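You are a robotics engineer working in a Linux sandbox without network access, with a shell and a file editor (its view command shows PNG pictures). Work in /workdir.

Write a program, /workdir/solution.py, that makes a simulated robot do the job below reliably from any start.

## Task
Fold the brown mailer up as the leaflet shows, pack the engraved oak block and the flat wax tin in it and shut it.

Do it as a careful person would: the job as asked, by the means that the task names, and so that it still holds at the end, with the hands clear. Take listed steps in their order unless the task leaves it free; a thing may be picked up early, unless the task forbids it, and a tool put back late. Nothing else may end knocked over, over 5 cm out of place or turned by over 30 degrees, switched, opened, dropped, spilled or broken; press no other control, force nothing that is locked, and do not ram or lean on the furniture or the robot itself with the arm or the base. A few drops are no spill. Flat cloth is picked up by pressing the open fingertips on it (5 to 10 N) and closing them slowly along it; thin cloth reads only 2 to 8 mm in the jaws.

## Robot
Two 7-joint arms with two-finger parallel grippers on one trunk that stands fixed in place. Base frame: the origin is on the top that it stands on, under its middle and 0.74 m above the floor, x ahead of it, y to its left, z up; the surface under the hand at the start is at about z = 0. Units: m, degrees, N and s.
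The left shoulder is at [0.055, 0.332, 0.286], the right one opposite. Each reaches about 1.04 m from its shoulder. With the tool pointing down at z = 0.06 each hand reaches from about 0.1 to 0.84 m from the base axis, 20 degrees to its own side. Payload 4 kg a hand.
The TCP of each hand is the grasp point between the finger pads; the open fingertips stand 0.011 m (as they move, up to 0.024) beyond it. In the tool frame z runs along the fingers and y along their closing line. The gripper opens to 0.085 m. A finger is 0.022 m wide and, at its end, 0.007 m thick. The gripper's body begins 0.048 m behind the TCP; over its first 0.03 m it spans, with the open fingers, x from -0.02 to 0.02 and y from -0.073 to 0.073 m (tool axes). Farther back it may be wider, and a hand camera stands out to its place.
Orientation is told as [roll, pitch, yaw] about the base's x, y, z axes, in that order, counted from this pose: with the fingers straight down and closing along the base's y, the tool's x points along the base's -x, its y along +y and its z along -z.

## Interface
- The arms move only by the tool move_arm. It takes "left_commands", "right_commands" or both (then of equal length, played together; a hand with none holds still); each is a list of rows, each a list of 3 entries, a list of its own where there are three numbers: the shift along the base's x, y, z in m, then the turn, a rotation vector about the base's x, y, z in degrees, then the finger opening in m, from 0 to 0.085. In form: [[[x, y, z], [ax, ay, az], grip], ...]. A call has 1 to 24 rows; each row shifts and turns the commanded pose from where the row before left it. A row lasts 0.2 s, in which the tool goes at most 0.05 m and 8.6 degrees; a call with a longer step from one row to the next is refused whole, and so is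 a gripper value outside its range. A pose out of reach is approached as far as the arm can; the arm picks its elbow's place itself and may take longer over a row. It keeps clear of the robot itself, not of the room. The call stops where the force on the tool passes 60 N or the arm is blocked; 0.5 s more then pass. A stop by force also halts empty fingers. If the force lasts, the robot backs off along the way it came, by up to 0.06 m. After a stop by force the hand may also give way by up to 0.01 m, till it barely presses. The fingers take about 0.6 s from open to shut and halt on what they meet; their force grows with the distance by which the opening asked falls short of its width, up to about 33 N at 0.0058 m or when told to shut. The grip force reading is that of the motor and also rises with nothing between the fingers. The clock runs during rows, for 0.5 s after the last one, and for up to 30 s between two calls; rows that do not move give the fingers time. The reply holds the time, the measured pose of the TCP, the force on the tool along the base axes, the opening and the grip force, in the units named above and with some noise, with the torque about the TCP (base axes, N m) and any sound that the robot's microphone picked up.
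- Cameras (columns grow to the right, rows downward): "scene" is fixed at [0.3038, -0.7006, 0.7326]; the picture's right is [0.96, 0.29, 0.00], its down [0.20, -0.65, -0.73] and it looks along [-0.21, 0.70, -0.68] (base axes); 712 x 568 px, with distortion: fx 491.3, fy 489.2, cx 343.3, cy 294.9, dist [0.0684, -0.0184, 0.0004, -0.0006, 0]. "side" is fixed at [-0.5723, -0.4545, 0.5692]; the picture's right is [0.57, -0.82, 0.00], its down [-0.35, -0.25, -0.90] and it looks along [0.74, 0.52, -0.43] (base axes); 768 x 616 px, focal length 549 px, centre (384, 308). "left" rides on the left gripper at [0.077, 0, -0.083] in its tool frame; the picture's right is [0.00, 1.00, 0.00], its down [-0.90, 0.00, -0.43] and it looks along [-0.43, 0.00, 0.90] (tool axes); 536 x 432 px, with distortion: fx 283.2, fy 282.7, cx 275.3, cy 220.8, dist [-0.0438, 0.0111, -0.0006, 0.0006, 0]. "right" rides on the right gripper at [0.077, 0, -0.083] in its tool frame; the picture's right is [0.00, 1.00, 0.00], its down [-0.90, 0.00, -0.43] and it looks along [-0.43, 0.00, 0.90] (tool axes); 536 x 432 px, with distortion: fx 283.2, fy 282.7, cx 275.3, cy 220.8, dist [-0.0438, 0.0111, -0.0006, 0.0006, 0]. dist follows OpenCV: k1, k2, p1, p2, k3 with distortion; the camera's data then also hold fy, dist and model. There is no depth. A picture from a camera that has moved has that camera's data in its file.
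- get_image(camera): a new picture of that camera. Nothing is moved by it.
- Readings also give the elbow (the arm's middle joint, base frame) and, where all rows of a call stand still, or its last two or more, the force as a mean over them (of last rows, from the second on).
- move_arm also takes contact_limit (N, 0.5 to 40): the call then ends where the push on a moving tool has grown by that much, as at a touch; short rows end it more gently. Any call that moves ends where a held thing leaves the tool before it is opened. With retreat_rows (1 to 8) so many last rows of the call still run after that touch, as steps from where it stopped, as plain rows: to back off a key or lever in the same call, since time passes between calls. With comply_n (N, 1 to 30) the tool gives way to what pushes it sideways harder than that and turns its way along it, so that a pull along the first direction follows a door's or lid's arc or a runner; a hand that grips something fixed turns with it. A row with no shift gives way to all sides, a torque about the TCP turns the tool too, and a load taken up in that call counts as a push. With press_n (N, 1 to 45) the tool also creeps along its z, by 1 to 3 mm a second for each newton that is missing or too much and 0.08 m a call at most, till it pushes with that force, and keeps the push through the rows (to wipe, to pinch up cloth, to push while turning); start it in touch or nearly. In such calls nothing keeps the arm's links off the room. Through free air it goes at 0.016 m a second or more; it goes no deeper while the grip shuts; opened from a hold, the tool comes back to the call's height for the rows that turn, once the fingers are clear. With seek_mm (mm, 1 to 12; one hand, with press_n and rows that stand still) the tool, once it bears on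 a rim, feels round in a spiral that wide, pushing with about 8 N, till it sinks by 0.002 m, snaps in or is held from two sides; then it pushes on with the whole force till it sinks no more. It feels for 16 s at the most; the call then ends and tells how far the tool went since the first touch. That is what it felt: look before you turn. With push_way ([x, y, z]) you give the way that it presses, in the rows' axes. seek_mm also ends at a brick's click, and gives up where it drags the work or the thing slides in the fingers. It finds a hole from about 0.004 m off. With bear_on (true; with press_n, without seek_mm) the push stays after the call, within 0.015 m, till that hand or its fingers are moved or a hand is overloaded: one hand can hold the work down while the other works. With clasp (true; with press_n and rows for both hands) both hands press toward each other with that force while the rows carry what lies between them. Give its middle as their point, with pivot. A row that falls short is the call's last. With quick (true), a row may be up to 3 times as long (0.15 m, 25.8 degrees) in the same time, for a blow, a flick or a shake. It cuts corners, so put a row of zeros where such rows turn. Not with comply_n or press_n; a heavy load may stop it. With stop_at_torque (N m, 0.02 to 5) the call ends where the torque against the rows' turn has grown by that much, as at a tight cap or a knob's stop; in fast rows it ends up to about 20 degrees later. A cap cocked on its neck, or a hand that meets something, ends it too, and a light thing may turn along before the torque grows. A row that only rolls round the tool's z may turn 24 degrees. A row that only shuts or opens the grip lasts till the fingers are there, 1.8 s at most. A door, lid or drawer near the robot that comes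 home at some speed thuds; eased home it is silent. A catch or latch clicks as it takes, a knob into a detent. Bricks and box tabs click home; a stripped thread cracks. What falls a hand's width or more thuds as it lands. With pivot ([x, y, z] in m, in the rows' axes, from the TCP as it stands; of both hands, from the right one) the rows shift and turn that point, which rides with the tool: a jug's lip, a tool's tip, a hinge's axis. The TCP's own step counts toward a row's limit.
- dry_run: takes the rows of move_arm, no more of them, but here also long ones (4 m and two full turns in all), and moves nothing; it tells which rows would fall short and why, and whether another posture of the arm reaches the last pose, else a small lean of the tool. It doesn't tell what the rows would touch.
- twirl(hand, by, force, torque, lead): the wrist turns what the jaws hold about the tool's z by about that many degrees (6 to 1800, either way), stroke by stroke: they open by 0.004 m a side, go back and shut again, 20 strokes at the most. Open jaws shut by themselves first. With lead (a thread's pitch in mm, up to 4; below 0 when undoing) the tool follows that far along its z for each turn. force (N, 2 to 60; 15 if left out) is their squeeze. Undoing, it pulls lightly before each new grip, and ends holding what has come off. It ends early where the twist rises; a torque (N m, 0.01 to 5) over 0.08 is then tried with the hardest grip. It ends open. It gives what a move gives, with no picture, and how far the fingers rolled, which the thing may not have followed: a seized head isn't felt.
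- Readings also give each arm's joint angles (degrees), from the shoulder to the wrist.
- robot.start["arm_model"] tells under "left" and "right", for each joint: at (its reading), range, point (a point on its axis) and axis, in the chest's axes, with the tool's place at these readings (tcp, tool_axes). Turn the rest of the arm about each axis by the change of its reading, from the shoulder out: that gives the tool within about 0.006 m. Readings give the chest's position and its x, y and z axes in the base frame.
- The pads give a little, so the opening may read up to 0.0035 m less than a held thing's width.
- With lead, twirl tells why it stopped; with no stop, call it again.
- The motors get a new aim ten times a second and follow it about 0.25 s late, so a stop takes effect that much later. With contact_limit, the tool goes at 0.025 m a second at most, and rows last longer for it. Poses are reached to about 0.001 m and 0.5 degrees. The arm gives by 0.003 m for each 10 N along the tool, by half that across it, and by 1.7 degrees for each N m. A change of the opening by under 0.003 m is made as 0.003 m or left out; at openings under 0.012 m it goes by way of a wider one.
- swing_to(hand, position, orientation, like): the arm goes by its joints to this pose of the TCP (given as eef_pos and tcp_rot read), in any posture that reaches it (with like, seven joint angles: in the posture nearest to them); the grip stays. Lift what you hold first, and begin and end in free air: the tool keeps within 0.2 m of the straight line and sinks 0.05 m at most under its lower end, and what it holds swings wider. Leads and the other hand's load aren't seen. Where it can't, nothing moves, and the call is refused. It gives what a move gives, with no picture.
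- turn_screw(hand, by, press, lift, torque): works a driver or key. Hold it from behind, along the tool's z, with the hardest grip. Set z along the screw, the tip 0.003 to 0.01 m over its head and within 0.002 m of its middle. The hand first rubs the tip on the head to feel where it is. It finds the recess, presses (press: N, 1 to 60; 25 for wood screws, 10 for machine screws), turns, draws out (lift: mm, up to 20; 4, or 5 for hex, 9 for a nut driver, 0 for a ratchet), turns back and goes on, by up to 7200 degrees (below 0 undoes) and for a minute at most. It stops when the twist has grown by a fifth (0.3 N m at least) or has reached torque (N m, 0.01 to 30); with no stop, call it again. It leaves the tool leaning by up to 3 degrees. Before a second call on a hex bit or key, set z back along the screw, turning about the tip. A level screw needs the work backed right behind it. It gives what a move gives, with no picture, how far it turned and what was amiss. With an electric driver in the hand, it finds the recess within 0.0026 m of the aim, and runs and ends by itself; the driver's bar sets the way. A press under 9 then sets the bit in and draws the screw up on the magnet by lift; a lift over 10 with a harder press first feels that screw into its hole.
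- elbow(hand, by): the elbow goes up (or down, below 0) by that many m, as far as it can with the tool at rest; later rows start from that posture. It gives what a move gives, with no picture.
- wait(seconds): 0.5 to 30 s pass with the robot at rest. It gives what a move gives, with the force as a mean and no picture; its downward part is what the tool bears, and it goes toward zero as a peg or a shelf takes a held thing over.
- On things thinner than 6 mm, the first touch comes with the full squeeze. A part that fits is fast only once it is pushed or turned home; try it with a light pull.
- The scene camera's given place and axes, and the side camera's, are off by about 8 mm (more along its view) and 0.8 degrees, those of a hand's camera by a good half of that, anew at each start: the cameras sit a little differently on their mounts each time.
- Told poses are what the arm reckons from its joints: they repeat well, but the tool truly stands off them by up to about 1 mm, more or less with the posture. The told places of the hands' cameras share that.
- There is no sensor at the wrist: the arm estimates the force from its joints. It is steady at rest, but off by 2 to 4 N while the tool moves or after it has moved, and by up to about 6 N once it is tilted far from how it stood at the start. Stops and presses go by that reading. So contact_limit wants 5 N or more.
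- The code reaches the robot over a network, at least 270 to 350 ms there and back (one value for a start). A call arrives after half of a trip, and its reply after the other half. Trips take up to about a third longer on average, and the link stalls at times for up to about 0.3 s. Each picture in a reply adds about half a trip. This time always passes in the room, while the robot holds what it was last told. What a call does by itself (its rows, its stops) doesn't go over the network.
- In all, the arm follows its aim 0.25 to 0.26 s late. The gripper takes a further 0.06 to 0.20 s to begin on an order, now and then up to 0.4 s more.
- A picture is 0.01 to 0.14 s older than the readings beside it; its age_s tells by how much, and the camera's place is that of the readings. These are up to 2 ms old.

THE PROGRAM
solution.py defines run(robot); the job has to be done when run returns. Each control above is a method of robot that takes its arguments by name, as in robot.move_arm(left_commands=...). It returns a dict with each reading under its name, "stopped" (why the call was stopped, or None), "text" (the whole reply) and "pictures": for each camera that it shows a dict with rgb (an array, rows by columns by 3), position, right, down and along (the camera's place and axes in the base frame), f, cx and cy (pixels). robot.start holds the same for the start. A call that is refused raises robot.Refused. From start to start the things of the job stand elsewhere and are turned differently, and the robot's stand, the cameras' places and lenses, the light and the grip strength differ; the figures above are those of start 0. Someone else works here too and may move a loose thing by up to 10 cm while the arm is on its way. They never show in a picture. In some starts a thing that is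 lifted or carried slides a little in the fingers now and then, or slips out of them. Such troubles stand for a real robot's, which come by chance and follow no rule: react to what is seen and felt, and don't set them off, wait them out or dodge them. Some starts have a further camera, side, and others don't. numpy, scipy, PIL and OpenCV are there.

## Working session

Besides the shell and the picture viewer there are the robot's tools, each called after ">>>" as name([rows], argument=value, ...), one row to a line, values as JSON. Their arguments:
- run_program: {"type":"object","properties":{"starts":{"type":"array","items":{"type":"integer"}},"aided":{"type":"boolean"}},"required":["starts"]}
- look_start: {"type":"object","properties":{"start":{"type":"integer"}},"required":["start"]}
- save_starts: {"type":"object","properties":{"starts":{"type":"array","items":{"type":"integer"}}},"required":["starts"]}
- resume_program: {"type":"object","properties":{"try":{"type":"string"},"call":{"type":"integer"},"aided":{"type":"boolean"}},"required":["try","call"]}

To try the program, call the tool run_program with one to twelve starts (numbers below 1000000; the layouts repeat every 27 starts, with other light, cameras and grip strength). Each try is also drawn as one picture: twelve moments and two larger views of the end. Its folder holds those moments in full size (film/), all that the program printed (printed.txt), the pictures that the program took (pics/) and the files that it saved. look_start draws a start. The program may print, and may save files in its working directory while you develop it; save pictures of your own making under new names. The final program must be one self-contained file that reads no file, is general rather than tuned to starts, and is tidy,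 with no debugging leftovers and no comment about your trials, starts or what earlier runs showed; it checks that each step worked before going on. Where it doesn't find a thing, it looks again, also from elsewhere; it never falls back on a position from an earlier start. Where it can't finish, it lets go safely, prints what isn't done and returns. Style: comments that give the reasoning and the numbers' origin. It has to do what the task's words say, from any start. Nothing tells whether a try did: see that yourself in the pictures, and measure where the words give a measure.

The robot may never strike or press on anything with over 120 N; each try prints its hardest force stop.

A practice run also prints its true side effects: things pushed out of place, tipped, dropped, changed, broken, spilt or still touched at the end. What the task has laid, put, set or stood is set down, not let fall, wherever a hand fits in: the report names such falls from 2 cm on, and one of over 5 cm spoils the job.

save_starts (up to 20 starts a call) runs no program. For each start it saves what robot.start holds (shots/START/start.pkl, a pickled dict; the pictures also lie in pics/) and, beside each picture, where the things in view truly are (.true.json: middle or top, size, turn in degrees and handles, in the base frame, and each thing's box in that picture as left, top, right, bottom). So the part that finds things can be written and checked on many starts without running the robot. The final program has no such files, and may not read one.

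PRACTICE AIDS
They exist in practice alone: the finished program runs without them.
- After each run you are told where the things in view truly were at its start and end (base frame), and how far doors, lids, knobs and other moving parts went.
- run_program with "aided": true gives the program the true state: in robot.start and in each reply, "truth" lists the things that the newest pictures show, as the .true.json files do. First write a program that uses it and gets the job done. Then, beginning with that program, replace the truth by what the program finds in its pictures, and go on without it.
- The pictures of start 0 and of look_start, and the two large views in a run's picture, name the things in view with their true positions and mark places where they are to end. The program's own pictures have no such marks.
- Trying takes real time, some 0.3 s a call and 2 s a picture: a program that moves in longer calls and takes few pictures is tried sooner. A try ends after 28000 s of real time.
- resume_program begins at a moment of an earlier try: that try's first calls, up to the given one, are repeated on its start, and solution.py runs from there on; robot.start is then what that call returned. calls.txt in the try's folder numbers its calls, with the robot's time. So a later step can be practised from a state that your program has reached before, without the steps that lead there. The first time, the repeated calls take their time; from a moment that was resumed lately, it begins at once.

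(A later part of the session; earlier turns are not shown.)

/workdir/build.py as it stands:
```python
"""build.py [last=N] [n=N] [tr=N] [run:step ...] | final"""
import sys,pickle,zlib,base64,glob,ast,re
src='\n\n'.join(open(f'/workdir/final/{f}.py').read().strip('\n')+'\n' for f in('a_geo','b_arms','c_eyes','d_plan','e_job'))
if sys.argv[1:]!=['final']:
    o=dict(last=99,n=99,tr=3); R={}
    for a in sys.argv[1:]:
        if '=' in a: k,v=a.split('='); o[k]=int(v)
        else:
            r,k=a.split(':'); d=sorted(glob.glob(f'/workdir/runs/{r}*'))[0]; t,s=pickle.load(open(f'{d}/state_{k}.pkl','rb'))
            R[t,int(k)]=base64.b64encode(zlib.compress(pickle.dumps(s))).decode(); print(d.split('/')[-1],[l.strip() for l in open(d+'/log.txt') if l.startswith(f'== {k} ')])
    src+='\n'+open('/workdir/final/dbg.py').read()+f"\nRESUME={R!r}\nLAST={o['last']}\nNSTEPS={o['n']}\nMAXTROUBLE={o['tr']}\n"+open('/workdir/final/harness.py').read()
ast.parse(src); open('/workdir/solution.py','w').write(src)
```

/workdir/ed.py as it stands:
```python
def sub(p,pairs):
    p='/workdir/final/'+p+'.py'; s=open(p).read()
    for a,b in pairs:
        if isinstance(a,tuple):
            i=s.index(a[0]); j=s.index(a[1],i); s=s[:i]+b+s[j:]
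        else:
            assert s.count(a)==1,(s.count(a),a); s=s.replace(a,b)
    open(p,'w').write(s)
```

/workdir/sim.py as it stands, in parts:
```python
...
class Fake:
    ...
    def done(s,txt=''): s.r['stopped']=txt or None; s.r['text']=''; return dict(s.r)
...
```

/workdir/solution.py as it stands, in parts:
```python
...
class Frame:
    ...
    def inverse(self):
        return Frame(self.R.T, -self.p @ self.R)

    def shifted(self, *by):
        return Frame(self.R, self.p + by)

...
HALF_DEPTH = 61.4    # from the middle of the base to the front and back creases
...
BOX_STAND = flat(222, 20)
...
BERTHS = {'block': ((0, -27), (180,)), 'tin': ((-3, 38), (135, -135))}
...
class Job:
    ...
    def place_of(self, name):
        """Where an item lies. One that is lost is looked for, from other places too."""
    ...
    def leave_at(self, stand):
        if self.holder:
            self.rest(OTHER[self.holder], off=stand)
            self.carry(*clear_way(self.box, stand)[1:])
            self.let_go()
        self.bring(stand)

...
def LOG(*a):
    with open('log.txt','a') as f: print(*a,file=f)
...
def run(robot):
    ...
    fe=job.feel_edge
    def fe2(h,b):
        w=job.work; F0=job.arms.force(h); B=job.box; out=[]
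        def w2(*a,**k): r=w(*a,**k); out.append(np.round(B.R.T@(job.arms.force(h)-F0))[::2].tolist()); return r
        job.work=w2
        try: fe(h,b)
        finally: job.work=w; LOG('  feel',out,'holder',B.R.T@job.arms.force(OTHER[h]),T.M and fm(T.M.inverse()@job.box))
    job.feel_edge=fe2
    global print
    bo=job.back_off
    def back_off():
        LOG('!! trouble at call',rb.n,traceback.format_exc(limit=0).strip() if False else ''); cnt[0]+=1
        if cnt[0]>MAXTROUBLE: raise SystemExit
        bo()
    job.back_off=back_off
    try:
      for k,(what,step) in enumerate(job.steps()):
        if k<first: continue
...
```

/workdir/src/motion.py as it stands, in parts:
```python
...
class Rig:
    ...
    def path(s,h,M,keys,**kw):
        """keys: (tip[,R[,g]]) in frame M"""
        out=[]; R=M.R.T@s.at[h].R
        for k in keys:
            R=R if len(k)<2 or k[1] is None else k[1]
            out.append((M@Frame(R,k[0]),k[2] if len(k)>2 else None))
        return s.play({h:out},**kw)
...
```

```bash
cd /workdir && for d in 077_start12 086_start19 092_start28 092_start35 092_start60 095_start154 074_start5 076_start10; do echo "## $d"; grep -n -B2 -A4 "left the tool" runs/$d/log.txt | grep -E "item|left the tool" | cut -c1-130 | head -6; done; for d in 093_start113 093_start116 093_start121; do cat runs/$d/printed.txt; done
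```

```text
## 077_start12
28:   call 132 move_arm: stopped in row 3 (right hand): the held thing left the tool; the commanded pose is now the measured one [
74-  item tin c323 (271.2,-469.7,0.8) | true [ 270. -468.   10.] -31.0
75:   call 327 move_arm: stopped in row 12 (right hand): the held thing left the tool; the commanded pose is now the measured one 
78-  item tin c352 (262.2,-314.5,0.7) | true [ 261. -312.   10.] 5.0
79-  item tin c357 (263.9,-312.2,1.1) | true [ 261. -312.   10.] 5.0
109:   call 489 move_arm: stopped in row 9 (right hand): the held thing left the tool; the commanded pose is now the measured one 
## 086_start19
10-  item tin c38 (133.9,-216.6,-0.0) | true [ 140. -210.   10.] -27.0
11:   call 42 move_arm: stopped in row 18 (right hand): the held thing left the tool; the commanded pose is now the measured one [
14-  item tin c67 (243.8,-355.5,2.7) | true [ 244. -355.   10.] -139.0
56:   call 263 move_arm: stopped in row 5 (right hand): the held thing left the tool; the commanded pose is now the measured one [
57:   call 266 move_arm: stopped in row 7 (right hand): the held thing left the tool; the commanded pose is now the measured one [
66:   call 308 move_arm: stopped in row 10 (left hand): the held thing left the tool; the commanded pose is now the measured one [
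## 092_start28
28:   call 130 move_arm: stopped in row 3 (right hand): the held thing left the tool; the commanded pose is now the measured one [
53:   call 246 move_arm: stopped in row 4 (right hand): the held thing left the tool; the commanded pose is now the measured one [
60:   call 286 move_arm: stopped in row 4 (left hand): the held thing left the tool; the commanded pose is now the measured one []
64-  item block c307 (274.1,485.7,134.6) | true [273. 484.  10.] -45.0
65:   call 311 move_arm: stopped in row 21 (left hand): the held thing left the tool; the commanded pose is now the measured one [
68-  item block c335 (232.5,260.3,4.4) | true [231. 259.  10.] -175.0
## 092_start35
7-  item block c22 (172.2,421.7,47.8) | true [173. 425.  10.] -132.0
8:   call 26 move_arm: stopped in row 6 (left hand): the held thing left the tool; the commanded pose is now the measured one []
11-  item block c50 (180.5,432.1,48.8) | true [181. 433.  10.] -132.0
34:   call 164 move_arm: stopped in row 3 (right hand): the held thing left the tool; the commanded pose is now the measured one [
59:   call 281 move_arm: stopped in row 4 (right hand): the held thing left the tool; the commanded pose is now the measured one [
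66:   call 321 move_arm: stopped in row 4 (left hand): the held thing left the tool; the commanded pose is now the measured one []
## 092_start60
49:   call 229 move_arm: stopped in row 4 (right hand): the held thing left the tool; the commanded pose is now the measured one [
56:   call 269 move_arm: stopped in row 4 (left hand): the held thing left the tool; the commanded pose is now the measured one []
60-  item block c290 (275.5,563.1,93.5) | true [272. 565.  10.] -87.0
71-  item tin c352 (160.1,567.1,-0.1) | true [159. 568.  10.] -157.0
72:   call 356 move_arm: stopped in row 22 (left hand): the held thing left the tool; the commanded pose is now the measured one [
75-  item tin c380 (236.2,245.8,-1.5) | true [234. 247.  10.] 110.0
## 095_start154
25:   call 113 move_arm: stopped in row 3 (right hand): the held thing left the tool; the commanded pose is now the measured one [
49:   call 230 move_arm: stopped in row 4 (right hand): the held thing left the tool; the commanded pose is now the measured one [
56:   call 270 move_arm: stopped in row 4 (left hand): the held thing left the tool; the commanded pose is now the measured one []
60-  item block c291 (242.6,512.1,90.6) | true [244. 514.  10.] 90.0
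64-  item tin c308 (272.5,-467.8,0.2) | true [ 272. -467.   10.] -162.0
65:   call 312 move_arm: stopped in row 18 (right hand): the held thing left the tool; the commanded pose is now the measured one 
## 074_start5
10-  item tin c38 (84.2,156.2,1.5) | true [ 84. 156.  10.] 90.0
12:   call 42 move_arm: stopped in row 3 (right hand): the held thing left the tool; the commanded pose is now the measured one []
14-  item tin c66 (91.6,180.1,1.9) | true [ 91. 180.  10.] 95.0
16-  item tin c71 (92.7,179.6,-1.7) | true [ 91. 180.  10.] 95.0
## 076_start10
12-  item block c33 (175.3,-392.7,167.7) | true [ 177. -393.   10.] -13.0
13-  item block c38 (175.9,-392.9,167.4) | true [ 177. -393.   10.] -13.0
14:   call 42 move_arm: stopped in row 16 (right hand): the held thing left the tool; the commanded pose is now the measured one [
17-  item block c66 (198.7,-479.0,136.4) | true [ 199. -478.   10.] -44.0
22-  item tin c87 (150.7,205.0,1.2) | true [151. 205.  10.] -43.0
23:   call 91 move_arm: stopped in row 8 (right hand): the held thing left the tool; the commanded pose is now the measured one []
Trying to move the block and the tin out of the way: the tin is not in the fingers.
The mailer is folded, packed and shut.
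Trying to move the block and the tin out of the way: the block is not in the fingers.
The mailer is folded, packed and shut.
Trying to move the block and the tin out of the way: the block is not in the fingers.
Trying to pack the tin: the tin is not in the fingers.
The mailer is folded, packed and shut.
```

```bash
cd /workdir && grep "^==" runs/096_start146/log.txt | tail -9 && cat > inj.py <<'E'
"""inj.py RUN:STEP KEY [last] : harness that lets the carried item go at that key of its first carry (21 = on the way down)"""
import sys,os
os.system(f'python3 /workdir/build.py tr=6 last={sys.argv[3] if len(sys.argv)>3 else 10} {sys.argv[1]}')
s=open('/workdir/solution.py').read()
s=s.replace("    global print\n",f'''    mv=job.arms.move; done=[]
    def mv2(hand,*keys,**o):
        K={sys.argv[2]}
        if len(keys)==21 and not done:
            done.append(1)
            if K<21: mv(hand,*keys[:K+1])
            else: mv(hand,*keys); mv(hand,keys[-1].shifted(0,0,-55))
            LOG('DROP at',job.box.inverse()(job.arms.at[hand].p)); mv(hand,(job.arms.at[hand],70)); mv(hand,(job.arms.at[hand],0))
            return mv(hand,*keys[K:]) if K<21 else True
        return mv(hand,*keys,**o)
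    job.arms.move=mv2
''')
open('/workdir/solution.py','w').write(s)
E
python3 inj.py 096_start146:9 20
```

```text
== 8 roll the left wall over call 259 t 748.0
== 9 pack the block call 299 t 838.6
== 10 pack the tin call 325 t 912.7
== 11 stand the lid upright call 357 t 999.7
== 12 crease the wings call 375 t 1060.1
== 13 crease the tuck call 401 t 1130.9
== 14 stand the lid upright again call 424 t 1192.4
== 15 lower the lid with its wings inside call 435 t 1235.4
== 16 tuck the lid in call 464 t 1302.4
096_start146 ['== 9 pack the block call 299 t 838.6']
```

>>> resume_program(try="096_start146", call=299, aided=true)

```text
start 146: the program ran to its end; ended at 1124 s after 93 calls; force stops 0; side effects: posted sample was dropped, not set down; engraved oak block was let fall 7 cm into its place; picture: runs/098_start146/film.png
truly, at the start (base frame, m): brown mailer middle [0.145, -0.119, 0.002], turned -105.0 degrees; engraved oak block middle [0.335, 0.081, 0.01], turned 127.0 degrees; brown mailer inside top [0.148, -0.12, 0.003], turned -105.0 degrees; flat wax tin middle [0.059, -0.544, 0.01], turned 21.0 degrees; brown mailer left lid wing middle [0.358, -0.055, 0.002], turned to 0.0 degrees (shut 90.0, open 0.0); brown mailer left back ear middle [0.268, -0.02, 0.002], turned to 0.0 degrees (shut 90.0, open 0.0); brown mailer lid middle [0.326, -0.168, 0.002], turned to -0.0 degrees (shut 90.0, open 0.0); brown mailer tuck flap middle [0.413, -0.191, 0.002], turned to -0.0 degrees (shut 90.0, open 0.0); dark oak plank middle [-0.036, -0.985, 0.01], turned -6.0 degrees; brown mailer back wall middle [0.236, -0.143, 0.002], turned to -0.0 degrees (shut 90.0, open 0.0); brown mailer left wall top middle [0.19, 0.049, 0.002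], turned to 0.0 degrees (shut 90.0, open 0.0); brown mailer left outer wall middle [0.18, 0.014, 0.002], turned to 0.0 degrees (shut 90.0, open 0.0); brown mailer left inner wall middle [0.199, 0.084, 0.002], turned to 0.0 degrees (shut 90.0, open 0.0); pale oak plank middle [-0.045, -1.071, 0.01], turned -6.0 degrees; brown mailer right lid wing middle [0.297, -0.281, 0.002], turned to 0.0 degrees (shut 90.0, open 0.0); brown mailer left front ear middle [0.087, 0.029, 0.002], turned to -0.0 degrees (shut 90.0, open 0.0)
truly, at the end (base frame, m): brown mailer middle [0.225, 0.017, 0.002], turned -90.0 degrees; engraved oak block middle [0.235, -0.008, 0.013], turned 0.0 degrees; brown mailer inside top [0.229, 0.017, 0.003], turned -90.0 degrees; flat wax tin middle [0.22, 0.057, 0.013], turned 156.0 degrees; brown mailer left lid wing middle [0.327, 0.134, 0.114], turned to 0.5 degrees (shut 90.0, open 0.0); brown mailer right lid wing middle [0.328, -0.1, 0.114], turned to -0.0 degrees (shut 90.0, open 0.0); brown mailer tuck flap middle [0.386, 0.018, 0.181], turned to -0.5 degrees (shut 90.0, open 0.0); brown mailer left wall top middle [0.225, 0.117, 0.068], turned to 91.8 degrees (shut 90.0, open 0.0); brown mailer lid middle [0.327, 0.017, 0.114], turned to -40.5 degrees (shut 90.0, open 0.0); brown mailer right wall top middle [0.226, -0.083, 0.069], turned to 90.0 degrees (shut 90.0, open 0.0); brown mailer left back ear middle [0.259, 0.117, 0.034], turned to 89.5 degrees (shut 90.0, open 0.0); brown mailer left outer wall middle [0.225, 0.121, 0.035], turned to 89.6 degrees (shut 90.0, open 0.0); brown mailer left inner wall middle [0.225, 0.113, 0.035], turned to 87.6 degrees (shut 90.0, open 0.0); brown mailer right back ear middle [0.26, -0.083,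 0.034], turned to 89.5 degrees (shut 90.0, open 0.0); brown mailer left front ear middle [0.191, 0.117, 0.034], turned to 89.5 degrees (shut 90.0, open 0.0); brown mailer right outer wall middle [0.226, -0.087, 0.035], turned to 89.6 degrees (shut 90.0, open 0.0)
truly, parts that move: brown mailer left lid wing turns from 90 (shut) to 0 (open) degrees: 0 at the start, -1.2 to 0.8 on the way, 0.5 at the end; brown mailer left back ear turns from 90 (shut) to 0 (open) degrees: 0 at the start, -77.2 to 142.6 on the way, 89.5 at the end; brown mailer lid turns from 90 (shut) to 0 (open) degrees: -0 at the start, -87.9 to 107.1 on the way, -40.5 at the end; brown mailer tuck flap turns from 90 (shut) to 0 (open) degrees: -0 at the start, -0.7 to 6.5 on the way, -0.5 at the end; brown mailer back wall turns from 90 (shut) to 0 (open) degrees: -0 at the start, -0.5 to 161.9 on the way, 89.2 at the end; brown mailer left wall top turns from 90 (shut) to 0 (open) degrees: 0 at the start, 0 to 98.1 on the way, 91.8 at the end; brown mailer left outer wall turns from 90 (shut) to 0 (open) degrees: 0 at the start, 0 to 90.4 on the way, 89.6 at the end; brown mailer left inner wall turns from 90 (shut) to 0 (open) degrees: 0 at the start, 0 to 109.5 on the way, 87.6 at the end
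Trying to pack the block: the block is not in the fingers.
```

```bash
cd /workdir && cat runs/098_start146/log.txt | cut -c1-200 | head -30
```

```text
== 9 pack the block call 0 t 838.6
 >carry c3 (222.0,20.0,0.0)
  item block c13 (215.4,-550.5,134.7) | true [ 216. -552.   10.] 135.0
DROP at [  0. -27.  91.]
!! trouble at call 21 
 look  0s [lid=-36|lid=-40] c27 t912 (221.6,20.8,-0.0) lid=-36 | err(-1.4,2.4,-0.0) true lt=92 lid=-40 lbe=90 lo=90 li=88 lfe=90 back=89 front=90 rt=90 rbe=90 ro=90
  item block c44 (220.0,-4.0,3.0) | true [222.  -6.  13.] 0.0
  item block c49 (220.0,-4.0,0.0) | true [222.  -6.  13.] 0.0
 look r 0s  c54 t1009 (221.7,19.6,-0.0) lid=-38 | err(-0.7,2.6,-0.0) true ri=89 rfe=90
   call 56 move_arm: stopped in row 23 (left hand): the force on the tool changed by as much as was asked; the commanded pose now l []
== 10 pack the tin call 61 t 1035.2
 >park c62 tin
  item tin c65 (58.6,-542.0,0.7) | true [  59. -544.   10.] 21.0
   call 71 move_arm: stopped in row 9 (right hand): the force on the tool changed by as much as was asked; the commanded pose now l []
  item tin c80 (103.9,-580.5,0.1) | true [ 104. -582.   10.] 21.0
 look l 0s  c86 t1101 (223.2,19.2,0.1) lid=-38 | err(-2.1,2.2,0.1) true 
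   call 88 move_arm: stopped in row 21 (right hand): the force on the tool changed by as much as was asked; the commanded pose now  []
== 11 stand the lid upright call 93 t 1123.5
end call 93 t 1123.5
```

```bash
cd /workdir && cat > /tmp/p40.py <<'E'
import sys; sys.path.insert(0,'/workdir')
from ed import sub
sub('e_job',[('''        self.leave_at(BOX_STAND)
        (u, v), cameras = BERTHS[name]
''','''        self.leave_at(BOX_STAND)
        if name == 'tin' and (abs(self.box.inverse()(self.place_of(name).p)[:2]) < (HALF_DEPTH, 100)).all():
            del self.items[name]   # it has slipped out inside the box, and unlike the block it may lie anywhere
            return
        (u, v), cameras = BERTHS[name]
''')])
E
python3 /tmp/p40.py && sed -i 's/if len(keys)==21 and not done:/if len(keys)==21: done.append(1)\n        if len(keys)==21 and len(done)=={sys.argv[4] if len(sys.argv)>4 else 1}:/; /^            done.append(1)/d' inj.py && python3 inj.py 096_start146:9 21 10 3 && grep -n -A9 "def mv2" solution.py
```

```text
096_start146 ['== 9 pack the block call 299 t 838.6']
1883:    def mv2(hand,*keys,**o):
1884-        K=21
1885-        if len(keys)==21: done.append(1)
1886-        if len(keys)==21 and len(done)==3:
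1887-            if K<21: mv(hand,*keys[:K+1])
1888-            else: mv(hand,*keys); mv(hand,keys[-1].shifted(0,0,-55))
1889-            LOG('DROP at',job.box.inverse()(job.arms.at[hand].p)); mv(hand,(job.arms.at[hand],70)); mv(hand,(job.arms.at[hand],0))
1890-            return mv(hand,*keys[K:]) if K<21 else True
1891-        return mv(hand,*keys,**o)
1892-    job.arms.move=mv2
```

>>> resume_program(try="096_start146", call=299, aided=true)

```text
start 146: the program ran to its end; ended at 1060 s after 76 calls; force stops 0; side effects: flat wax tin was let fall 2 cm into its place; picture: runs/099_start146/film.png
truly, at the start (base frame, m): brown mailer middle [0.145, -0.119, 0.002], turned -105.0 degrees; engraved oak block middle [0.335, 0.081, 0.01], turned 127.0 degrees; brown mailer inside top [0.148, -0.12, 0.003], turned -105.0 degrees; flat wax tin middle [0.059, -0.544, 0.01], turned 21.0 degrees; brown mailer left lid wing middle [0.358, -0.055, 0.002], turned to 0.0 degrees (shut 90.0, open 0.0); brown mailer left back ear middle [0.268, -0.02, 0.002], turned to 0.0 degrees (shut 90.0, open 0.0); brown mailer lid middle [0.326, -0.168, 0.002], turned to -0.0 degrees (shut 90.0, open 0.0); brown mailer tuck flap middle [0.413, -0.191, 0.002], turned to -0.0 degrees (shut 90.0, open 0.0); dark oak plank middle [-0.036, -0.985, 0.01], turned -6.0 degrees; brown mailer back wall middle [0.236, -0.143, 0.002], turned to -0.0 degrees (shut 90.0, open 0.0); brown mailer left wall top middle [0.19, 0.049, 0.002], turned to 0.0 degrees (shut 90.0, open 0.0); brown mailer left outer wall middle [0.18, 0.014, 0.002], turned to 0.0 degrees (shut 90.0, open 0.0); brown mailer left inner wall middle [0.199, 0.084, 0.002], turned to 0.0 degrees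 (shut 90.0, open 0.0); pale oak plank middle [-0.045, -1.071, 0.01], turned -6.0 degrees; brown mailer right lid wing middle [0.297, -0.281, 0.002], turned to 0.0 degrees (shut 90.0, open 0.0); brown mailer left front ear middle [0.087, 0.029, 0.002], turned to -0.0 degrees (shut 90.0, open 0.0)
truly, at the end (base frame, m): brown mailer middle [0.223, 0.018, 0.002], turned -90.0 degrees; engraved oak block middle [0.232, -0.006, 0.013], turned 0.0 degrees; brown mailer inside top [0.227, 0.018, 0.003], turned -90.0 degrees; flat wax tin middle [0.218, 0.059, 0.013], turned 154.0 degrees; brown mailer left lid wing middle [0.325, 0.135, 0.114], turned to 0.5 degrees (shut 90.0, open 0.0); brown mailer right lid wing middle [0.325, -0.099, 0.114], turned to -0.0 degrees (shut 90.0, open 0.0); brown mailer left wall top middle [0.223, 0.119, 0.068], turned to 91.8 degrees (shut 90.0, open 0.0); brown mailer tuck flap middle [0.384, 0.018, 0.181], turned to -0.5 degrees (shut 90.0, open 0.0); brown mailer right wall top middle [0.223, -0.082, 0.069], turned to 90.0 degrees (shut 90.0, open 0.0); brown mailer lid middle [0.325, 0.018, 0.114], turned to -40.4 degrees (shut 90.0, open 0.0); brown mailer left outer wall middle [0.223, 0.122, 0.035], turned to 89.6 degrees (shut 90.0, open 0.0); brown mailer left inner wall middle [0.223, 0.115, 0.035], turned to 87.6 degrees (shut 90.0, open 0.0); brown mailer left front ear middle [0.189, 0.118, 0.034], turned to 89.5 degrees (shut 90.0, open 0.0); brown mailer left back ear middle [0.257, 0.118, 0.034], turned to 89.5 degrees (shut 90.0, open 0.0); brown mailer right outer wall middle [0.223, -0.085, 0.035], turned to 89.6 degrees (shut 90.0, open 0.0); brown mailer right inner wall middle [0.223, -0.078, 0.036], turned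 to 89.4 degrees (shut 90.0, open 0.0)
truly, parts that move: brown mailer left lid wing turns from 90 (shut) to 0 (open) degrees: 0 at the start, 0 to 0.5 on the way, 0.5 at the end; brown mailer left back ear turns from 90 (shut) to 0 (open) degrees: 0 at the start, 0 to 89.5 on the way, 89.5 at the end; brown mailer lid turns from 90 (shut) to 0 (open) degrees: -0 at the start, -40.4 to -0 on the way, -40.4 at the end; brown mailer tuck flap turns from 90 (shut) to 0 (open) degrees: -0 at the start, -0.5 to -0 on the way, -0.5 at the end; brown mailer back wall turns from 90 (shut) to 0 (open) degrees: -0 at the start, -0 to 89.2 on the way, 89.2 at the end; brown mailer left wall top turns from 90 (shut) to 0 (open) degrees: 0 at the start, 0 to 91.8 on the way, 91.8 at the end; brown mailer left outer wall turns from 90 (shut) to 0 (open) degrees: 0 at the start, 0 to 89.6 on the way, 89.6 at the end; brown mailer left inner wall turns from 90 (shut) to 0 (open) degrees: 0 at the start, 0 to 87.6 on the way, 87.6 at the end
Trying to pack the tin: the tin is not in the fingers.
```

```bash
cd /workdir && cat runs/099_start146/log.txt | cut -c1-200 | tail -12; cat /tmp/m6.py | head -40
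```

```text
   call 21 move_arm: stopped in row 23 (right hand): the force on the tool changed by as much as was asked; the commanded pose now  []
== 10 pack the tin call 26 t 913.0
 >park c27 tin
  item tin c30 (58.2,-541.9,-1.3) | true [  59. -544.   10.] 21.0
   call 36 move_arm: stopped in row 9 (right hand): the force on the tool changed by as much as was asked; the commanded pose now l []
  item tin c45 (104.2,-581.3,-1.1) | true [ 104. -582.   10.] 21.0
DROP at [-3. 38. 36.]
!! trouble at call 53 
 look  1s [lid=-36|lid=-40] c59 t1000 (221.3,20.9,-0.1) lid=-36 | err(-1.6,2.6,-0.1) true 
  item tin c76 (216.8,60.6,9.0) | true [218.  59.  13.] 154.0
== 11 stand the lid upright call 76 t 1059.0
end call 76 t 1059.0
exec(open('/workdir/vw.py').read())
import time,os
_s=search; SC=[]
def search(r,y): x=_s(r,y); SC.append(round(float(x[1]),2)); return x
def one(run):
    log=open(f'/workdir/runs/{run}/log.txt').read(); ns=sorted(int(f[-7:-4]) for f in glob.glob(f'/workdir/runs/{run}/view_*.pkl')); out=[]; prev=0
    for m in re.finditer(r'item (\w+) c(\d+) (None|\(.*?\)) \| true \[ *([-\d.]+) +([-\d.]+) +([-\d.]+) *\] ([-\d.]+)',log):
        name,n=m[1],int(m[2]); i=ns.index(n); survey=ns[i-1]==n-1
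        vs=[getv(run,k) for k in (ns[max(0,i-7):i+1] if survey else [n])]; ref=getv(run,ns[min(len(ns)-1,max(i,8))])
        for v in vs: v.camera=v.told@ref.S['mount'][v.hand]; v.sort_colours(ref.S['table'][v.hand])
        J=ref.J if n<=17 else vs[-1].J; SC.clear(); t=time.time(); r=Eyes.find_item(name,vs,mailer_shape(J['box'],J['angles']))
        out.append(f"{name[0]}{n}{SC}"+(f"e{np.hypot(r.p[0]-float(m[4]),r.p[1]-float(m[5])):.0f}"+(f",{wrap(2*(r.yaw-float(m[7])))/2:.0f}" if name=='block' else '') if r else 'None'))
        if len(out)>7: break
    return run[-3:]+' '+' '.join(out)+f' {time.time()-t:.1f}s'
from multiprocessing import Pool
with Pool(2) as p: print('\n'.join(p.map(one,[os.path.basename(d) for a in sys.argv[1:] for d in sorted(glob.glob(f'/workdir/runs/{a}*'))])))
```

```bash
cd /workdir && python3 build.py final && awk 'length>120{print FILENAME": "FNR": "length}' solution.py; wc -l solution.py; (python3 -m pyflakes solution.py 2>&1 | head); python3 - <<'E'
import ast,re,collections
s=open('/workdir/solution.py').read(); t=ast.parse(s)
names=collections.Counter(re.findall(r'[A-Za-z_]\w*',s))
defs=[n.name for n in ast.walk(t) if isinstance(n,(ast.FunctionDef,ast.ClassDef))]+[x.id for n in t.body if isinstance(n,ast.Assign) for tg in n.targets for x in ast.walk(tg) if isinstance(x,ast.Name)]
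print([d for d in defs if names[d]<2])
E
grep -n -i -E "open\(|pickle|truth|start [0-9]|trial run|earlier run|debug" solution.py; cp solution.py solution_100.py; cp -r final final_v12; python3 -c "
used={*range(27),28,29,31,32,35,47,49,53,60,64,66,75,108,109,112,113,116,117,120,121,124,125,128,132,137,138,141,142,145,146,149,150,153,154}
print([(l,270+l) for l in (21,22,23,25,26,11,5,10,2,6,15,18)])"
```

```text
1787 solution.py
python3.13: No module named pyflakes
['run', '__call__', '__matmul__']
[(21, 291), (22, 292), (23, 293), (25, 295), (26, 296), (11, 281), (5, 275), (10, 280), (2, 272), (6, 276), (15, 285), (18, 288)]
```

>>> run_program(starts=[291,292,293,295,296,281,275,280,272,276,285,288])

```text
start 291: the program ran to its end; ended at 1353 s after 486 calls; force stops 0; side effects: none; picture: runs/100_start291/film.png
truly, at the start (base frame, m): brown mailer middle [0.12, -0.135, 0.002], turned 87.0 degrees; engraved oak block middle [0.221, -0.455, 0.01], turned -53.0 degrees; brown mailer inside top [0.116, -0.135, 0.003], turned 87.0 degrees; flat wax tin middle [0.212, 0.301, 0.01], turned -107.0 degrees; brown mailer right front ear middle [0.221, -0.014, 0.002], turned to -0.0 degrees (shut 90.0, open 0.0); brown mailer front wall middle [0.214, -0.141, 0.002], turned to 0.0 degrees (shut 90.0, open 0.0)
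truly, at the end (base frame, m): brown mailer middle [0.212, 0.02, 0.002], turned -89.0 degrees; engraved oak block middle [0.22, -0.01, 0.013], turned -180.0 degrees; brown mailer inside top [0.216, 0.02, 0.003], turned -89.0 degrees; flat wax tin middle [0.207, 0.056, 0.013], turned 122.0 degrees; brown mailer left wall top middle [0.211, 0.12, 0.069], turned to 88.7 degrees (shut 90.0, open 0.0); brown mailer right wall top middle [0.213, -0.08, 0.069], turned to 82.9 degrees (shut 90.0, open 0.0); brown mailer left back ear middle [0.244, 0.121, 0.033], turned to 89.6 degrees (shut 90.0, open 0.0); brown mailer left lid wing middle [0.211, 0.112, 0.043], turned to 89.1 degrees (shut 90.0, open 0.0); brown mailer left outer wall middle [0.211, 0.124, 0.035], turned to 89.6 degrees (shut 90.0, open 0.0); brown mailer left inner wall middle [0.211, 0.116, 0.036], turned to 90.6 degrees (shut 90.0, open 0.0); brown mailer right back ear middle [0.247, -0.08, 0.033], turned to 89.6 degrees (shut 90.0, open 0.0); brown mailer left front ear middle [0.176, 0.12, 0.034], turned to 89.5 degrees (shut 90.0, open 0.0); brown mailer right lid wing middle [0.213, -0.072, 0.043], turned to 89.1 degrees (shut 90.0, open 0.0); brown mailer right outer wall middle [0.213, -0.083, 0.035], turned to 89.6 degrees (shut 90.0, open 0.0); brown mailer right inner wall middle [0.213, -0.076, 0.036], turned to 96.5 degrees (shut 90.0, open 0.0); brown mailer lid middle [0.212, 0.02, 0.068], turned to 89.9 degrees (shut 90.0, open 0.0)
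truly, parts that move: brown mailer right front ear turns from 90 (shut) to 0 (open) degrees: -0 at the start, -0 to 144.5 on the way, 89.5 at the end; brown mailer front wall turns from 90 (shut) to 0 (open) degrees: 0 at the start, 0 to 131.6 on the way, 89.3 at the end; brown mailer left front ear turns from 90 (shut) to 0 (open) degrees: -0 at the start, -0 to 145.5 on the way, 89.5 at the end; brown mailer right inner wall turns from 90 (shut) to 0 (open) degrees: 0 at the start, 0 to 122.3 on the way, 96.5 at the end; brown mailer right wall top turns from 90 (shut) to 0 (open) degrees: 0 at the start, 0 to 86.2 on the way, 82.9 at the end; brown mailer right outer wall turns from 90 (shut) to 0 (open) degrees: 0 at the start, -1.4 to 90.4 on the way, 89.6 at the end; brown mailer right back ear turns from 90 (shut) to 0 (open) degrees: 0 at the start, -77.5 to 145.6 on the way, 89.6 at the end; brown mailer left outer wall turns from 90 (shut) to 0 (open) degrees: 0 at the start, 0 to 90.4 on the way, 89.6 at the end
The mailer is folded, packed and shut.

start 292: the program ran to its end; ended at 1237 s after 455 calls; force stops 0; side effects: none; picture: runs/100_start292/film.png
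truly, at the start (base frame, m): brown mailer middle [0.141, 0.12, 0.002], turned 96.0 degrees; engraved oak block middle [0.015, -0.143, 0.01], turned 27.0 degrees; brown mailer inside top [0.137, 0.12, 0.003], turned 96.0 degrees; flat wax tin middle [0.287, 0.48, 0.01], turned 11.0 degrees; brown mailer left front ear middle [0.248, 0.003, 0.002], turned to -0.0 degrees (shut 90.0, open 0.0); brown mailer front wall middle [0.235, 0.13, 0.002], turned to 0.0 degrees (shut 90.0, open 0.0); brown mailer left outer wall middle [0.156, -0.016, 0.002], turned to 0.0 degrees (shut 90.0, open 0.0); brown mailer left wall top middle [0.159, -0.053, 0.002], turned to 0.0 degrees (shut 90.0, open 0.0); brown mailer left inner wall middle [0.163, -0.089, 0.002], turned to 0.0 degrees (shut 90.0, open 0.0); brown mailer right front ear middle [0.221, 0.257, 0.002], turned to -0.0 degrees (shut 90.0, open 0.0); brown mailer left back ear middle [0.061, -0.016, 0.002], turned to 0.0 degrees (shut 90.0, open 0.0); brown mailer right outer wall middle [0.127, 0.256, 0.002], turned to 0.0 degrees (shut 90.0, open 0.0); dark oak plank middle [0.287, 0.935, 0.01], turned 174.0 degrees; brown mailer back wall middle [0.047, 0.11, 0.002], turned to -0.0 degrees (shut 90.0, open 0.0); brown mailer right wall top middle [0.123, 0.293, 0.002], turned to 0.0 degrees (shut 90.0, open 0.0); brown mailer right inner wall middle [0.119, 0.329, 0.002], turned to 0.0 degrees (shut 90.0, open 0.0)
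truly, at the end (base frame, m): brown mailer middle [0.209, 0.019, 0.002], turned -90.0 degrees; engraved oak block middle [0.216, -0.008, 0.013], turned -180.0 degrees; brown mailer inside top [0.213, 0.019, 0.003], turned -90.0 degrees; flat wax tin middle [0.203, 0.059, 0.013], turned 146.0 degrees; brown mailer left wall top middle [0.208, 0.119, 0.069], turned to 90.7 degrees (shut 90.0, open 0.0); brown mailer right wall top middle [0.209, -0.081, 0.069], turned to 89.5 degrees (shut 90.0, open 0.0); brown mailer left back ear middle [0.241, 0.12, 0.033], turned to 89.6 degrees (shut 90.0, open 0.0); brown mailer left lid wing middle [0.208, 0.112, 0.043], turned to 89.1 degrees (shut 90.0, open 0.0); brown mailer left outer wall middle [0.208, 0.123, 0.035], turned to 89.6 degrees (shut 90.0, open 0.0); brown mailer left inner wall middle [0.208, 0.116, 0.035], turned to 88.7 degrees (shut 90.0, open 0.0); brown mailer left front ear middle [0.174, 0.119, 0.034], turned to 89.5 degrees (shut 90.0, open 0.0); brown mailer right lid wing middle [0.209, -0.073, 0.043], turned to 89.1 degrees (shut 90.0, open 0.0); brown mailer right outer wall middle [0.209, -0.084, 0.035], turned to 89.6 degrees (shut 90.0, open 0.0); brown mailer right inner wall middle [0.209, -0.077, 0.036], turned to 89.9 degrees (shut 90.0, open 0.0); brown mailer lid middle [0.209, 0.019, 0.068], turned to 89.5 degrees (shut 90.0, open 0.0); brown mailer right front ear middle [0.175, -0.081, 0.034], turned to 89.5 degrees (shut 90.0, open 0.0)
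truly, parts that move: brown mailer left front ear turns from 90 (shut) to 0 (open) degrees: -0 at the start, -0 to 147.9 on the way, 89.5 at the end; brown mailer front wall turns from 90 (shut) to 0 (open) degrees: 0 at the start, 0 to 129.7 on the way, 89.3 at the end; brown mailer left outer wall turns from 90 (shut) to 0 (open) degrees: 0 at the start, 0 to 90.4 on the way, 89.6 at the end; brown mailer left wall top turns from 90 (shut) to 0 (open) degrees: 0 at the start, -0.1 to 98.4 on the way, 90.7 at the end; brown mailer left inner wall turns from 90 (shut) to 0 (open) degrees: 0 at the start, 0 to 108.9 on the way, 88.7 at the end; brown mailer right front ear turns from 90 (shut) to 0 (open) degrees: -0 at the start, -0 to 144.5 on the way, 89.5 at the end; brown mailer left back ear turns from 90 (shut) to 0 (open) degrees: 0 at the start, -77.1 to 145.4 on the way, 89.6 at the end; brown mailer right outer wall turns from 90 (shut) to 0 (open) degrees: 0 at the start, -0.1 to 90.4 on the way, 89.6 at the end
Trying to crease the back wall: the mailer has moved.
The mailer is folded, packed and shut.

start 293: the program ran to its end; ended at 1249 s after 452 calls; force stops 0; side effects: none; picture: runs/100_start293/film.png
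truly, at the start (base frame, m): brown mailer middle [0.16, 0.144, 0.002], turned 108.0 degrees; engraved oak block middle [0.054, -0.176, 0.01], turned 43.0 degrees; brown mailer inside top [0.156, 0.143, 0.003], turned 108.0 degrees; flat wax tin middle [0.232, 0.455, 0.01], turned 106.0 degrees; brown mailer left front ear middle [0.288, 0.052, 0.002], turned to -0.0 degrees (shut 90.0, open 0.0); brown mailer left wall top middle [0.213, -0.021, 0.002], turned to 0.0 degrees (shut 90.0, open 0.0); brown mailer left outer wall middle [0.201, 0.014, 0.002], turned to 0.0 degrees (shut 90.0, open 0.0); brown mailer left inner wall middle [0.224, -0.056, 0.002], turned to 0.0 degrees (shut 90.0, open 0.0); brown mailer front wall middle [0.25, 0.173, 0.002], turned to 0.0 degrees (shut 90.0, open 0.0); brown mailer left back ear middle [0.109, -0.006, 0.002], turned to 0.0 degrees (shut 90.0, open 0.0)
truly, at the end (base frame, m): brown mailer middle [0.209, 0.02, 0.002], turned -91.0 degrees; engraved oak block middle [0.217, -0.005, 0.013], turned 178.0 degrees; brown mailer inside top [0.213, 0.02, 0.003], turned -91.0 degrees; flat wax tin middle [0.206, 0.06, 0.013], turned -33.0 degrees; brown mailer left wall top middle [0.211, 0.12, 0.069], turned to 89.0 degrees (shut 90.0, open 0.0); brown mailer right wall top middle [0.207, -0.081, 0.069], turned to 86.8 degrees (shut 90.0, open 0.0); brown mailer left back ear middle [0.244, 0.119, 0.033], turned to 89.6 degrees (shut 90.0, open 0.0); brown mailer left lid wing middle [0.211, 0.112, 0.043], turned to 89.1 degrees (shut 90.0, open 0.0); brown mailer left outer wall middle [0.211, 0.123, 0.035], turned to 89.6 degrees (shut 90.0, open 0.0); brown mailer left inner wall middle [0.211, 0.116, 0.036], turned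 to 90.4 degrees (shut 90.0, open 0.0); brown mailer right back ear middle [0.24, -0.081, 0.033], turned to 89.6 degrees (shut 90.0, open 0.0); brown mailer left front ear middle [0.177, 0.12, 0.034], turned to 89.5 degrees (shut 90.0, open 0.0); brown mailer right lid wing middle [0.207, -0.073, 0.043], turned to 89.1 degrees (shut 90.0, open 0.0); brown mailer right outer wall middle [0.207, -0.084, 0.035], turned to 89.6 degrees (shut 90.0, open 0.0); brown mailer right inner wall middle [0.207, -0.077, 0.036], turned to 92.5 degrees (shut 90.0, open 0.0); brown mailer lid middle [0.209, 0.02, 0.068], turned to 89.8 degrees (shut 90.0, open 0.0)
truly, parts that move: brown mailer left front ear turns from 90 (shut) to 0 (open) degrees: -0 at the start, -0 to 142.4 on the way, 89.5 at the end; brown mailer left wall top turns from 90 (shut) to 0 (open) degrees: 0 at the start, 0 to 98.2 on the way, 89 at the end; brown mailer left outer wall turns from 90 (shut) to 0 (open) degrees: 0 at the start, 0 to 90.4 on the way, 89.6 at the end; brown mailer left inner wall turns from 90 (shut) to 0 (open) degrees: 0 at the start, 0 to 109.9 on the way, 90.4 at the end; brown mailer front wall turns from 90 (shut) to 0 (open) degrees: 0 at the start, 0 to 130.2 on the way, 89.3 at the end; brown mailer left back ear turns from 90 (shut) to 0 (open) degrees: 0 at the start, -78.1 to 143.4 on the way, 89.6 at the end; brown mailer right front ear turns from 90 (shut) to 0 (open) degrees: -0 at the start, -0 to 146.9 on the way, 89.5 at the end; brown mailer right outer wall turns from 90 (shut) to 0 (open) degrees: 0 at the start, -1 to 90.4 on the way, 89.6 at the end
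The mailer is folded, packed and shut.

start 295: the program ran to its end; ended at 1283 s after 471 calls; force stops 0; side effects: none; picture: runs/100_start295/film.png
truly, at the start (base frame, m): brown mailer middle [0.147, 0.16, 0.002], turned -91.0 degrees; engraved oak block middle [0.19, 0.494, 0.01], turned -43.0 degrees; brown mailer inside top [0.151, 0.16, 0.003], turned -91.0 degrees; flat wax tin middle [0.101, -0.225, 0.01], turned -124.0 degrees; brown mailer right lid wing middle [0.333, 0.039, 0.002], turned to 0.0 degrees (shut 90.0, open 0.0); brown mailer lid middle [0.335, 0.156, 0.002], turned to -0.0 degrees (shut 90.0, open 0.0); brown mailer tuck flap middle [0.425, 0.154, 0.002], turned to -0.0 degrees (shut 90.0, open 0.0); brown mailer right back ear middle [0.237, 0.031, 0.002], turned to 0.0 degrees (shut 90.0, open 0.0); brown mailer back wall middle [0.242, 0.158, 0.002], turned to -0.0 degrees (shut 90.0, open 0.0); brown mailer right outer wall middle [0.143, 0.023, 0.002], turned to 0.0 degrees (shut 90.0, open 0.0); brown mailer left lid wing middle [0.338, 0.273, 0.002], turned to 0.0 degrees (shut 90.0, open 0.0); brown mailer right wall top middle [0.143, -0.014, 0.002], turned to 0.0 degrees (shut 90.0, open 0.0); brown mailer right inner wall middle [0.142, -0.05, 0.002], turned to 0.0 degrees (shut 90.0, open 0.0); brown mailer left back ear middle [0.243, 0.286, 0.002], turned to 0.0 degrees (shut 90.0, open 0.0); mailer leaflet middle [0.431, -0.317, 0.133], turned -92.0 degrees; brown mailer right front ear middle [0.05, 0.035, 0.002], turned to -0.0 degrees (shut 90.0, open 0.0)
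truly, at the end (base frame, m): brown mailer middle [0.21, 0.021, 0.002], turned -89.0 degrees; engraved oak block middle [0.218, -0.011, 0.013], turned 1.0 degrees; brown mailer inside top [0.214, 0.021, 0.003], turned -89.0 degrees; flat wax tin middle [0.207, 0.054, 0.013], turned -33.0 degrees; mailer leaflet middle [0.431, -0.317, 0.133], turned -92.0 degrees; brown mailer left wall top middle [0.209, 0.121, 0.068], turned to 91.1 degrees (shut 90.0, open 0.0); brown mailer right wall top middle [0.212, -0.08, 0.069], turned to 86.3 degrees (shut 90.0, open 0.0); brown mailer left back ear middle [0.243, 0.121, 0.033], turned to 89.6 degrees (shut 90.0, open 0.0); brown mailer left lid wing middle [0.209, 0.113, 0.043], turned to 89.1 degrees (shut 90.0, open 0.0); brown mailer left outer wall middle [0.209, 0.124, 0.035], turned to 89.6 degrees (shut 90.0, open 0.0); brown mailer left inner wall middle [0.209, 0.117, 0.035], turned to 88.3 degrees (shut 90.0, open 0.0); brown mailer right back ear middle [0.245, -0.079, 0.033], turned to 89.6 degrees (shut 90.0, open 0.0); brown mailer left front ear middle [0.175, 0.12, 0.034], turned to 89.5 degrees (shut 90.0, open 0.0); brown mailer right lid wing middle [0.211, -0.072, 0.043], turned to 89.1 degrees (shut 90.0, open 0.0); brown mailer right outer wall middle [0.212, -0.083, 0.035], turned to 89.6 degrees (shut 90.0, open 0.0); brown mailer right inner wall middle [0.212, -0.076, 0.036], turned to 93.1 degrees (shut 90.0, open 0.0)
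truly, parts that move: brown mailer right lid wing turns from 90 (shut) to 0 (open) degrees: 0 at the start, -0.1 to 106.7 on the way, 89.1 at the end; brown mailer lid turns from 90 (shut) to 0 (open) degrees: -0 at the start, -87.1 to 106.9 on the way, 89.2 at the end; brown mailer tuck flap turns from 90 (shut) to 0 (open) degrees: -0 at the start, -0.6 to 107.7 on the way, 90.4 at the end; brown mailer right back ear turns from 90 (shut) to 0 (open) degrees: 0 at the start, -77.7 to 141.1 on the way, 89.6 at the end; brown mailer back wall turns from 90 (shut) to 0 (open) degrees: -0 at the start, -0.6 to 161.9 on the way, 91 at the end; brown mailer right outer wall turns from 90 (shut) to 0 (open) degrees: 0 at the start, -1.1 to 90.4 on the way, 89.6 at the end; brown mailer left lid wing turns from 90 (shut) to 0 (open) degrees: 0 at the start, -1.3 to 102.7 on the way, 89.1 at the end; brown mailer right wall top turns from 90 (shut) to 0 (open) degrees: 0 at the start, 0 to 88 on the way, 86.3 at the end
The mailer is folded, packed and shut.

start 296: the program ran to its end; ended at 1064 s after 349 calls; force stops 0; side effects: none; picture: runs/100_start296/film.png
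truly, at the start (base frame, m): brown mailer middle [0.191, 0.086, 0.002], turned -106.0 degrees; engraved oak block middle [0.192, 0.543, 0.01], turned 77.0 degrees; brown mailer inside top [0.195, 0.085, 0.003], turned -106.0 degrees; flat wax tin middle [0.205, -0.33, 0.01], turned -15.0 degrees; brown mailer lid middle [0.372, 0.034, 0.002], turned to -0.0 degrees (shut 90.0, open 0.0); brown mailer tuck flap middle [0.458, 0.009, 0.002], turned to 0.0 degrees (shut 90.0, open 0.0); brown mailer back wall middle [0.282, 0.06, 0.002], turned to 0.0 degrees (shut 90.0, open 0.0); brown mailer left lid wing middle [0.405, 0.146, 0.002], turned to 0.0 degrees (shut 90.0, open 0.0); brown mailer right lid wing middle [0.34, -0.079, 0.002], turned to 0.0 degrees (shut 90.0, open 0.0); brown mailer left back ear middle [0.316, 0.182, 0.002], turned to 0.0 degrees (shut 90.0, open 0.0); brown mailer right back ear middle [0.246, -0.063, 0.002], turned to 0.0 degrees (shut 90.0, open 0.0); brown mailer left outer wall middle [0.229, 0.218, 0.002], turned to 0.0 degrees (shut 90.0, open 0.0); brown mailer right outer wall middle [0.153, -0.046, 0.002], turned to 0.0 degrees (shut 90.0, open 0.0); brown mailer left wall top middle [0.239, 0.253, 0.002], turned to 0.0 degrees (shut 90.0, open 0.0); brown mailer right wall top middle [0.143, -0.081, 0.002], turned to 0.0 degrees (shut 90.0, open 0.0); brown mailer left inner wall middle [0.249, 0.288, 0.002], turned to 0.0 degrees (shut 90.0, open 0.0)
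truly, at the end (base frame, m): brown mailer middle [0.119, -0.038, 0.049], turned -63.0 degrees; engraved oak block middle [0.192, 0.543, 0.01], turned 77.0 degrees; brown mailer inside top [0.122, -0.037, 0.047], turned -63.0 degrees; flat wax tin middle [0.272, -0.467, 0.01], turned -105.0 degrees; brown mailer right wall top middle [0.223, -0.152, 0.082], turned to 33.5 degrees (shut 90.0, open 0.0); mailer leaflet middle [0.442, -0.327, 0.133], turned -96.0 degrees; brown mailer right inner wall middle [0.224, -0.12, 0.094], turned to 69.4 degrees (shut 90.0, open 0.0); brown mailer right front ear middle [0.168, -0.13, 0.106], turned to 83.4 degrees (shut 90.0, open 0.0); brown mailer right outer wall middle [0.193, -0.142, 0.064], turned to 48.5 degrees (shut 90.0, open 0.0); brown mailer right back ear middle [0.214, -0.106, 0.04], turned to 82.7 degrees (shut 90.0, open 0.0); brown mailer front wall middle [0.103, -0.047, 0.124], turned to 75.7 degrees (shut 90.0, open 0.0); brown mailer right lid wing middle [0.312, -0.072, 0.021], turned to -0.2 degrees (shut 90.0, open 0.0); brown mailer left lid wing middle [0.207, 0.137, 0.023], turned to 0.5 degrees (shut 90.0, open 0.0); brown mailer tuck flap middle [0.338, 0.072, 0.007], turned to 0.9 degrees (shut 90.0, open 0.0); brown mailer left front ear middle [0.075, 0.055, 0.107], turned to 81.8 degrees (shut 90.0, open 0.0); brown mailer left back ear middle [0.121, 0.079, 0.041], turned to 80.9 degrees (shut 90.0, open 0.0)
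truly, parts that move: brown mailer lid turns from 90 (shut) to 0 (open) degrees: -0 at the start, -87.2 to 107.2 on the way, -38.1 at the end; brown mailer tuck flap turns from 90 (shut) to 0 (open) degrees: 0 at the start, -0.6 to 6.6 on the way, 0.9 at the end; brown mailer back wall turns from 90 (shut) to 0 (open) degrees: 0 at the start, -0.8 to 161.9 on the way, 78.9 at the end; brown mailer left lid wing turns from 90 (shut) to 0 (open) degrees: 0 at the start, -0.7 to 0.8 on the way, 0.5 at the end; brown mailer right lid wing turns from 90 (shut) to 0 (open) degrees: 0 at the start, -0.2 to 0 on the way, -0.2 at the end; brown mailer left back ear turns from 90 (shut) to 0 (open) degrees: 0 at the start, -77.6 to 142.1 on the way, 80.9 at the end; brown mailer right back ear turns from 90 (shut) to 0 (open) degrees: 0 at the start, -77.6 to 144.4 on the way, 82.7 at the end; brown mailer left outer wall turns from 90 (shut) to 0 (open) degrees: 0 at the start, 0 to 4.5 on the way, 0.9 at the end
Trying to roll the right wall over: out of reach.
Trying to roll the right wall over: the mailer is not to be made out in the pictures.
Trying to roll the right wall over: the mailer is not to be made out in the pictures.
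Trying to roll the right wall over: the mailer is not to be made out in the pictures.
Trying to roll the right wall over: the mailer is not to be made out in the pictures.
Trying to roll the right wall over: the mailer is not to be made out in the pictures.
Not done: roll the right wall over; roll the left wall over; pack the block; pack the tin; stand the lid upright; crease the wings; crease the tuck; stand the lid upright again; lower the lid with its wings inside; tuck the lid in.

start 281: the program ran to its end; ended at 1583 s after 562 calls; force stops 0; side effects: none; picture: runs/100_start281/film.png
truly, at the start (base frame, m): brown mailer middle [0.145, -0.119, 0.002], turned -105.0 degrees; engraved oak block middle [0.335, 0.081, 0.01], turned 127.0 degrees; brown mailer inside top [0.148, -0.12, 0.003], turned -105.0 degrees; flat wax tin middle [0.059, -0.544, 0.01], turned 21.0 degrees; mailer leaflet middle [0.392, -0.576, 0.133], turned -96.0 degrees; brown mailer left lid wing middle [0.358, -0.055, 0.002], turned to 0.0 degrees (shut 90.0, open 0.0); brown mailer left back ear middle [0.268, -0.02, 0.002], turned to 0.0 degrees (shut 90.0, open 0.0); brown mailer right lid wing middle [0.297, -0.281, 0.002], turned to 0.0 degrees (shut 90.0, open 0.0); brown mailer lid middle [0.326, -0.168, 0.002], turned to -0.0 degrees (shut 90.0, open 0.0); brown mailer tuck flap middle [0.413, -0.191, 0.002], turned to -0.0 degrees (shut 90.0, open 0.0); brown mailer back wall middle [0.236, -0.143, 0.002], turned to -0.0 degrees (shut 90.0, open 0.0); brown mailer left outer wall middle [0.18, 0.014, 0.002], turned to 0.0 degrees (shut 90.0, open 0.0); brown mailer left wall top middle [0.19, 0.049, 0.002], turned to 0.0 degrees (shut 90.0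, open 0.0); brown mailer left inner wall middle [0.199, 0.084, 0.002], turned to 0.0 degrees (shut 90.0, open 0.0); brown mailer right back ear middle [0.202, -0.266, 0.002], turned to 0.0 degrees (shut 90.0, open 0.0); brown mailer left front ear middle [0.087, 0.029, 0.002], turned to -0.0 degrees (shut 90.0, open 0.0)
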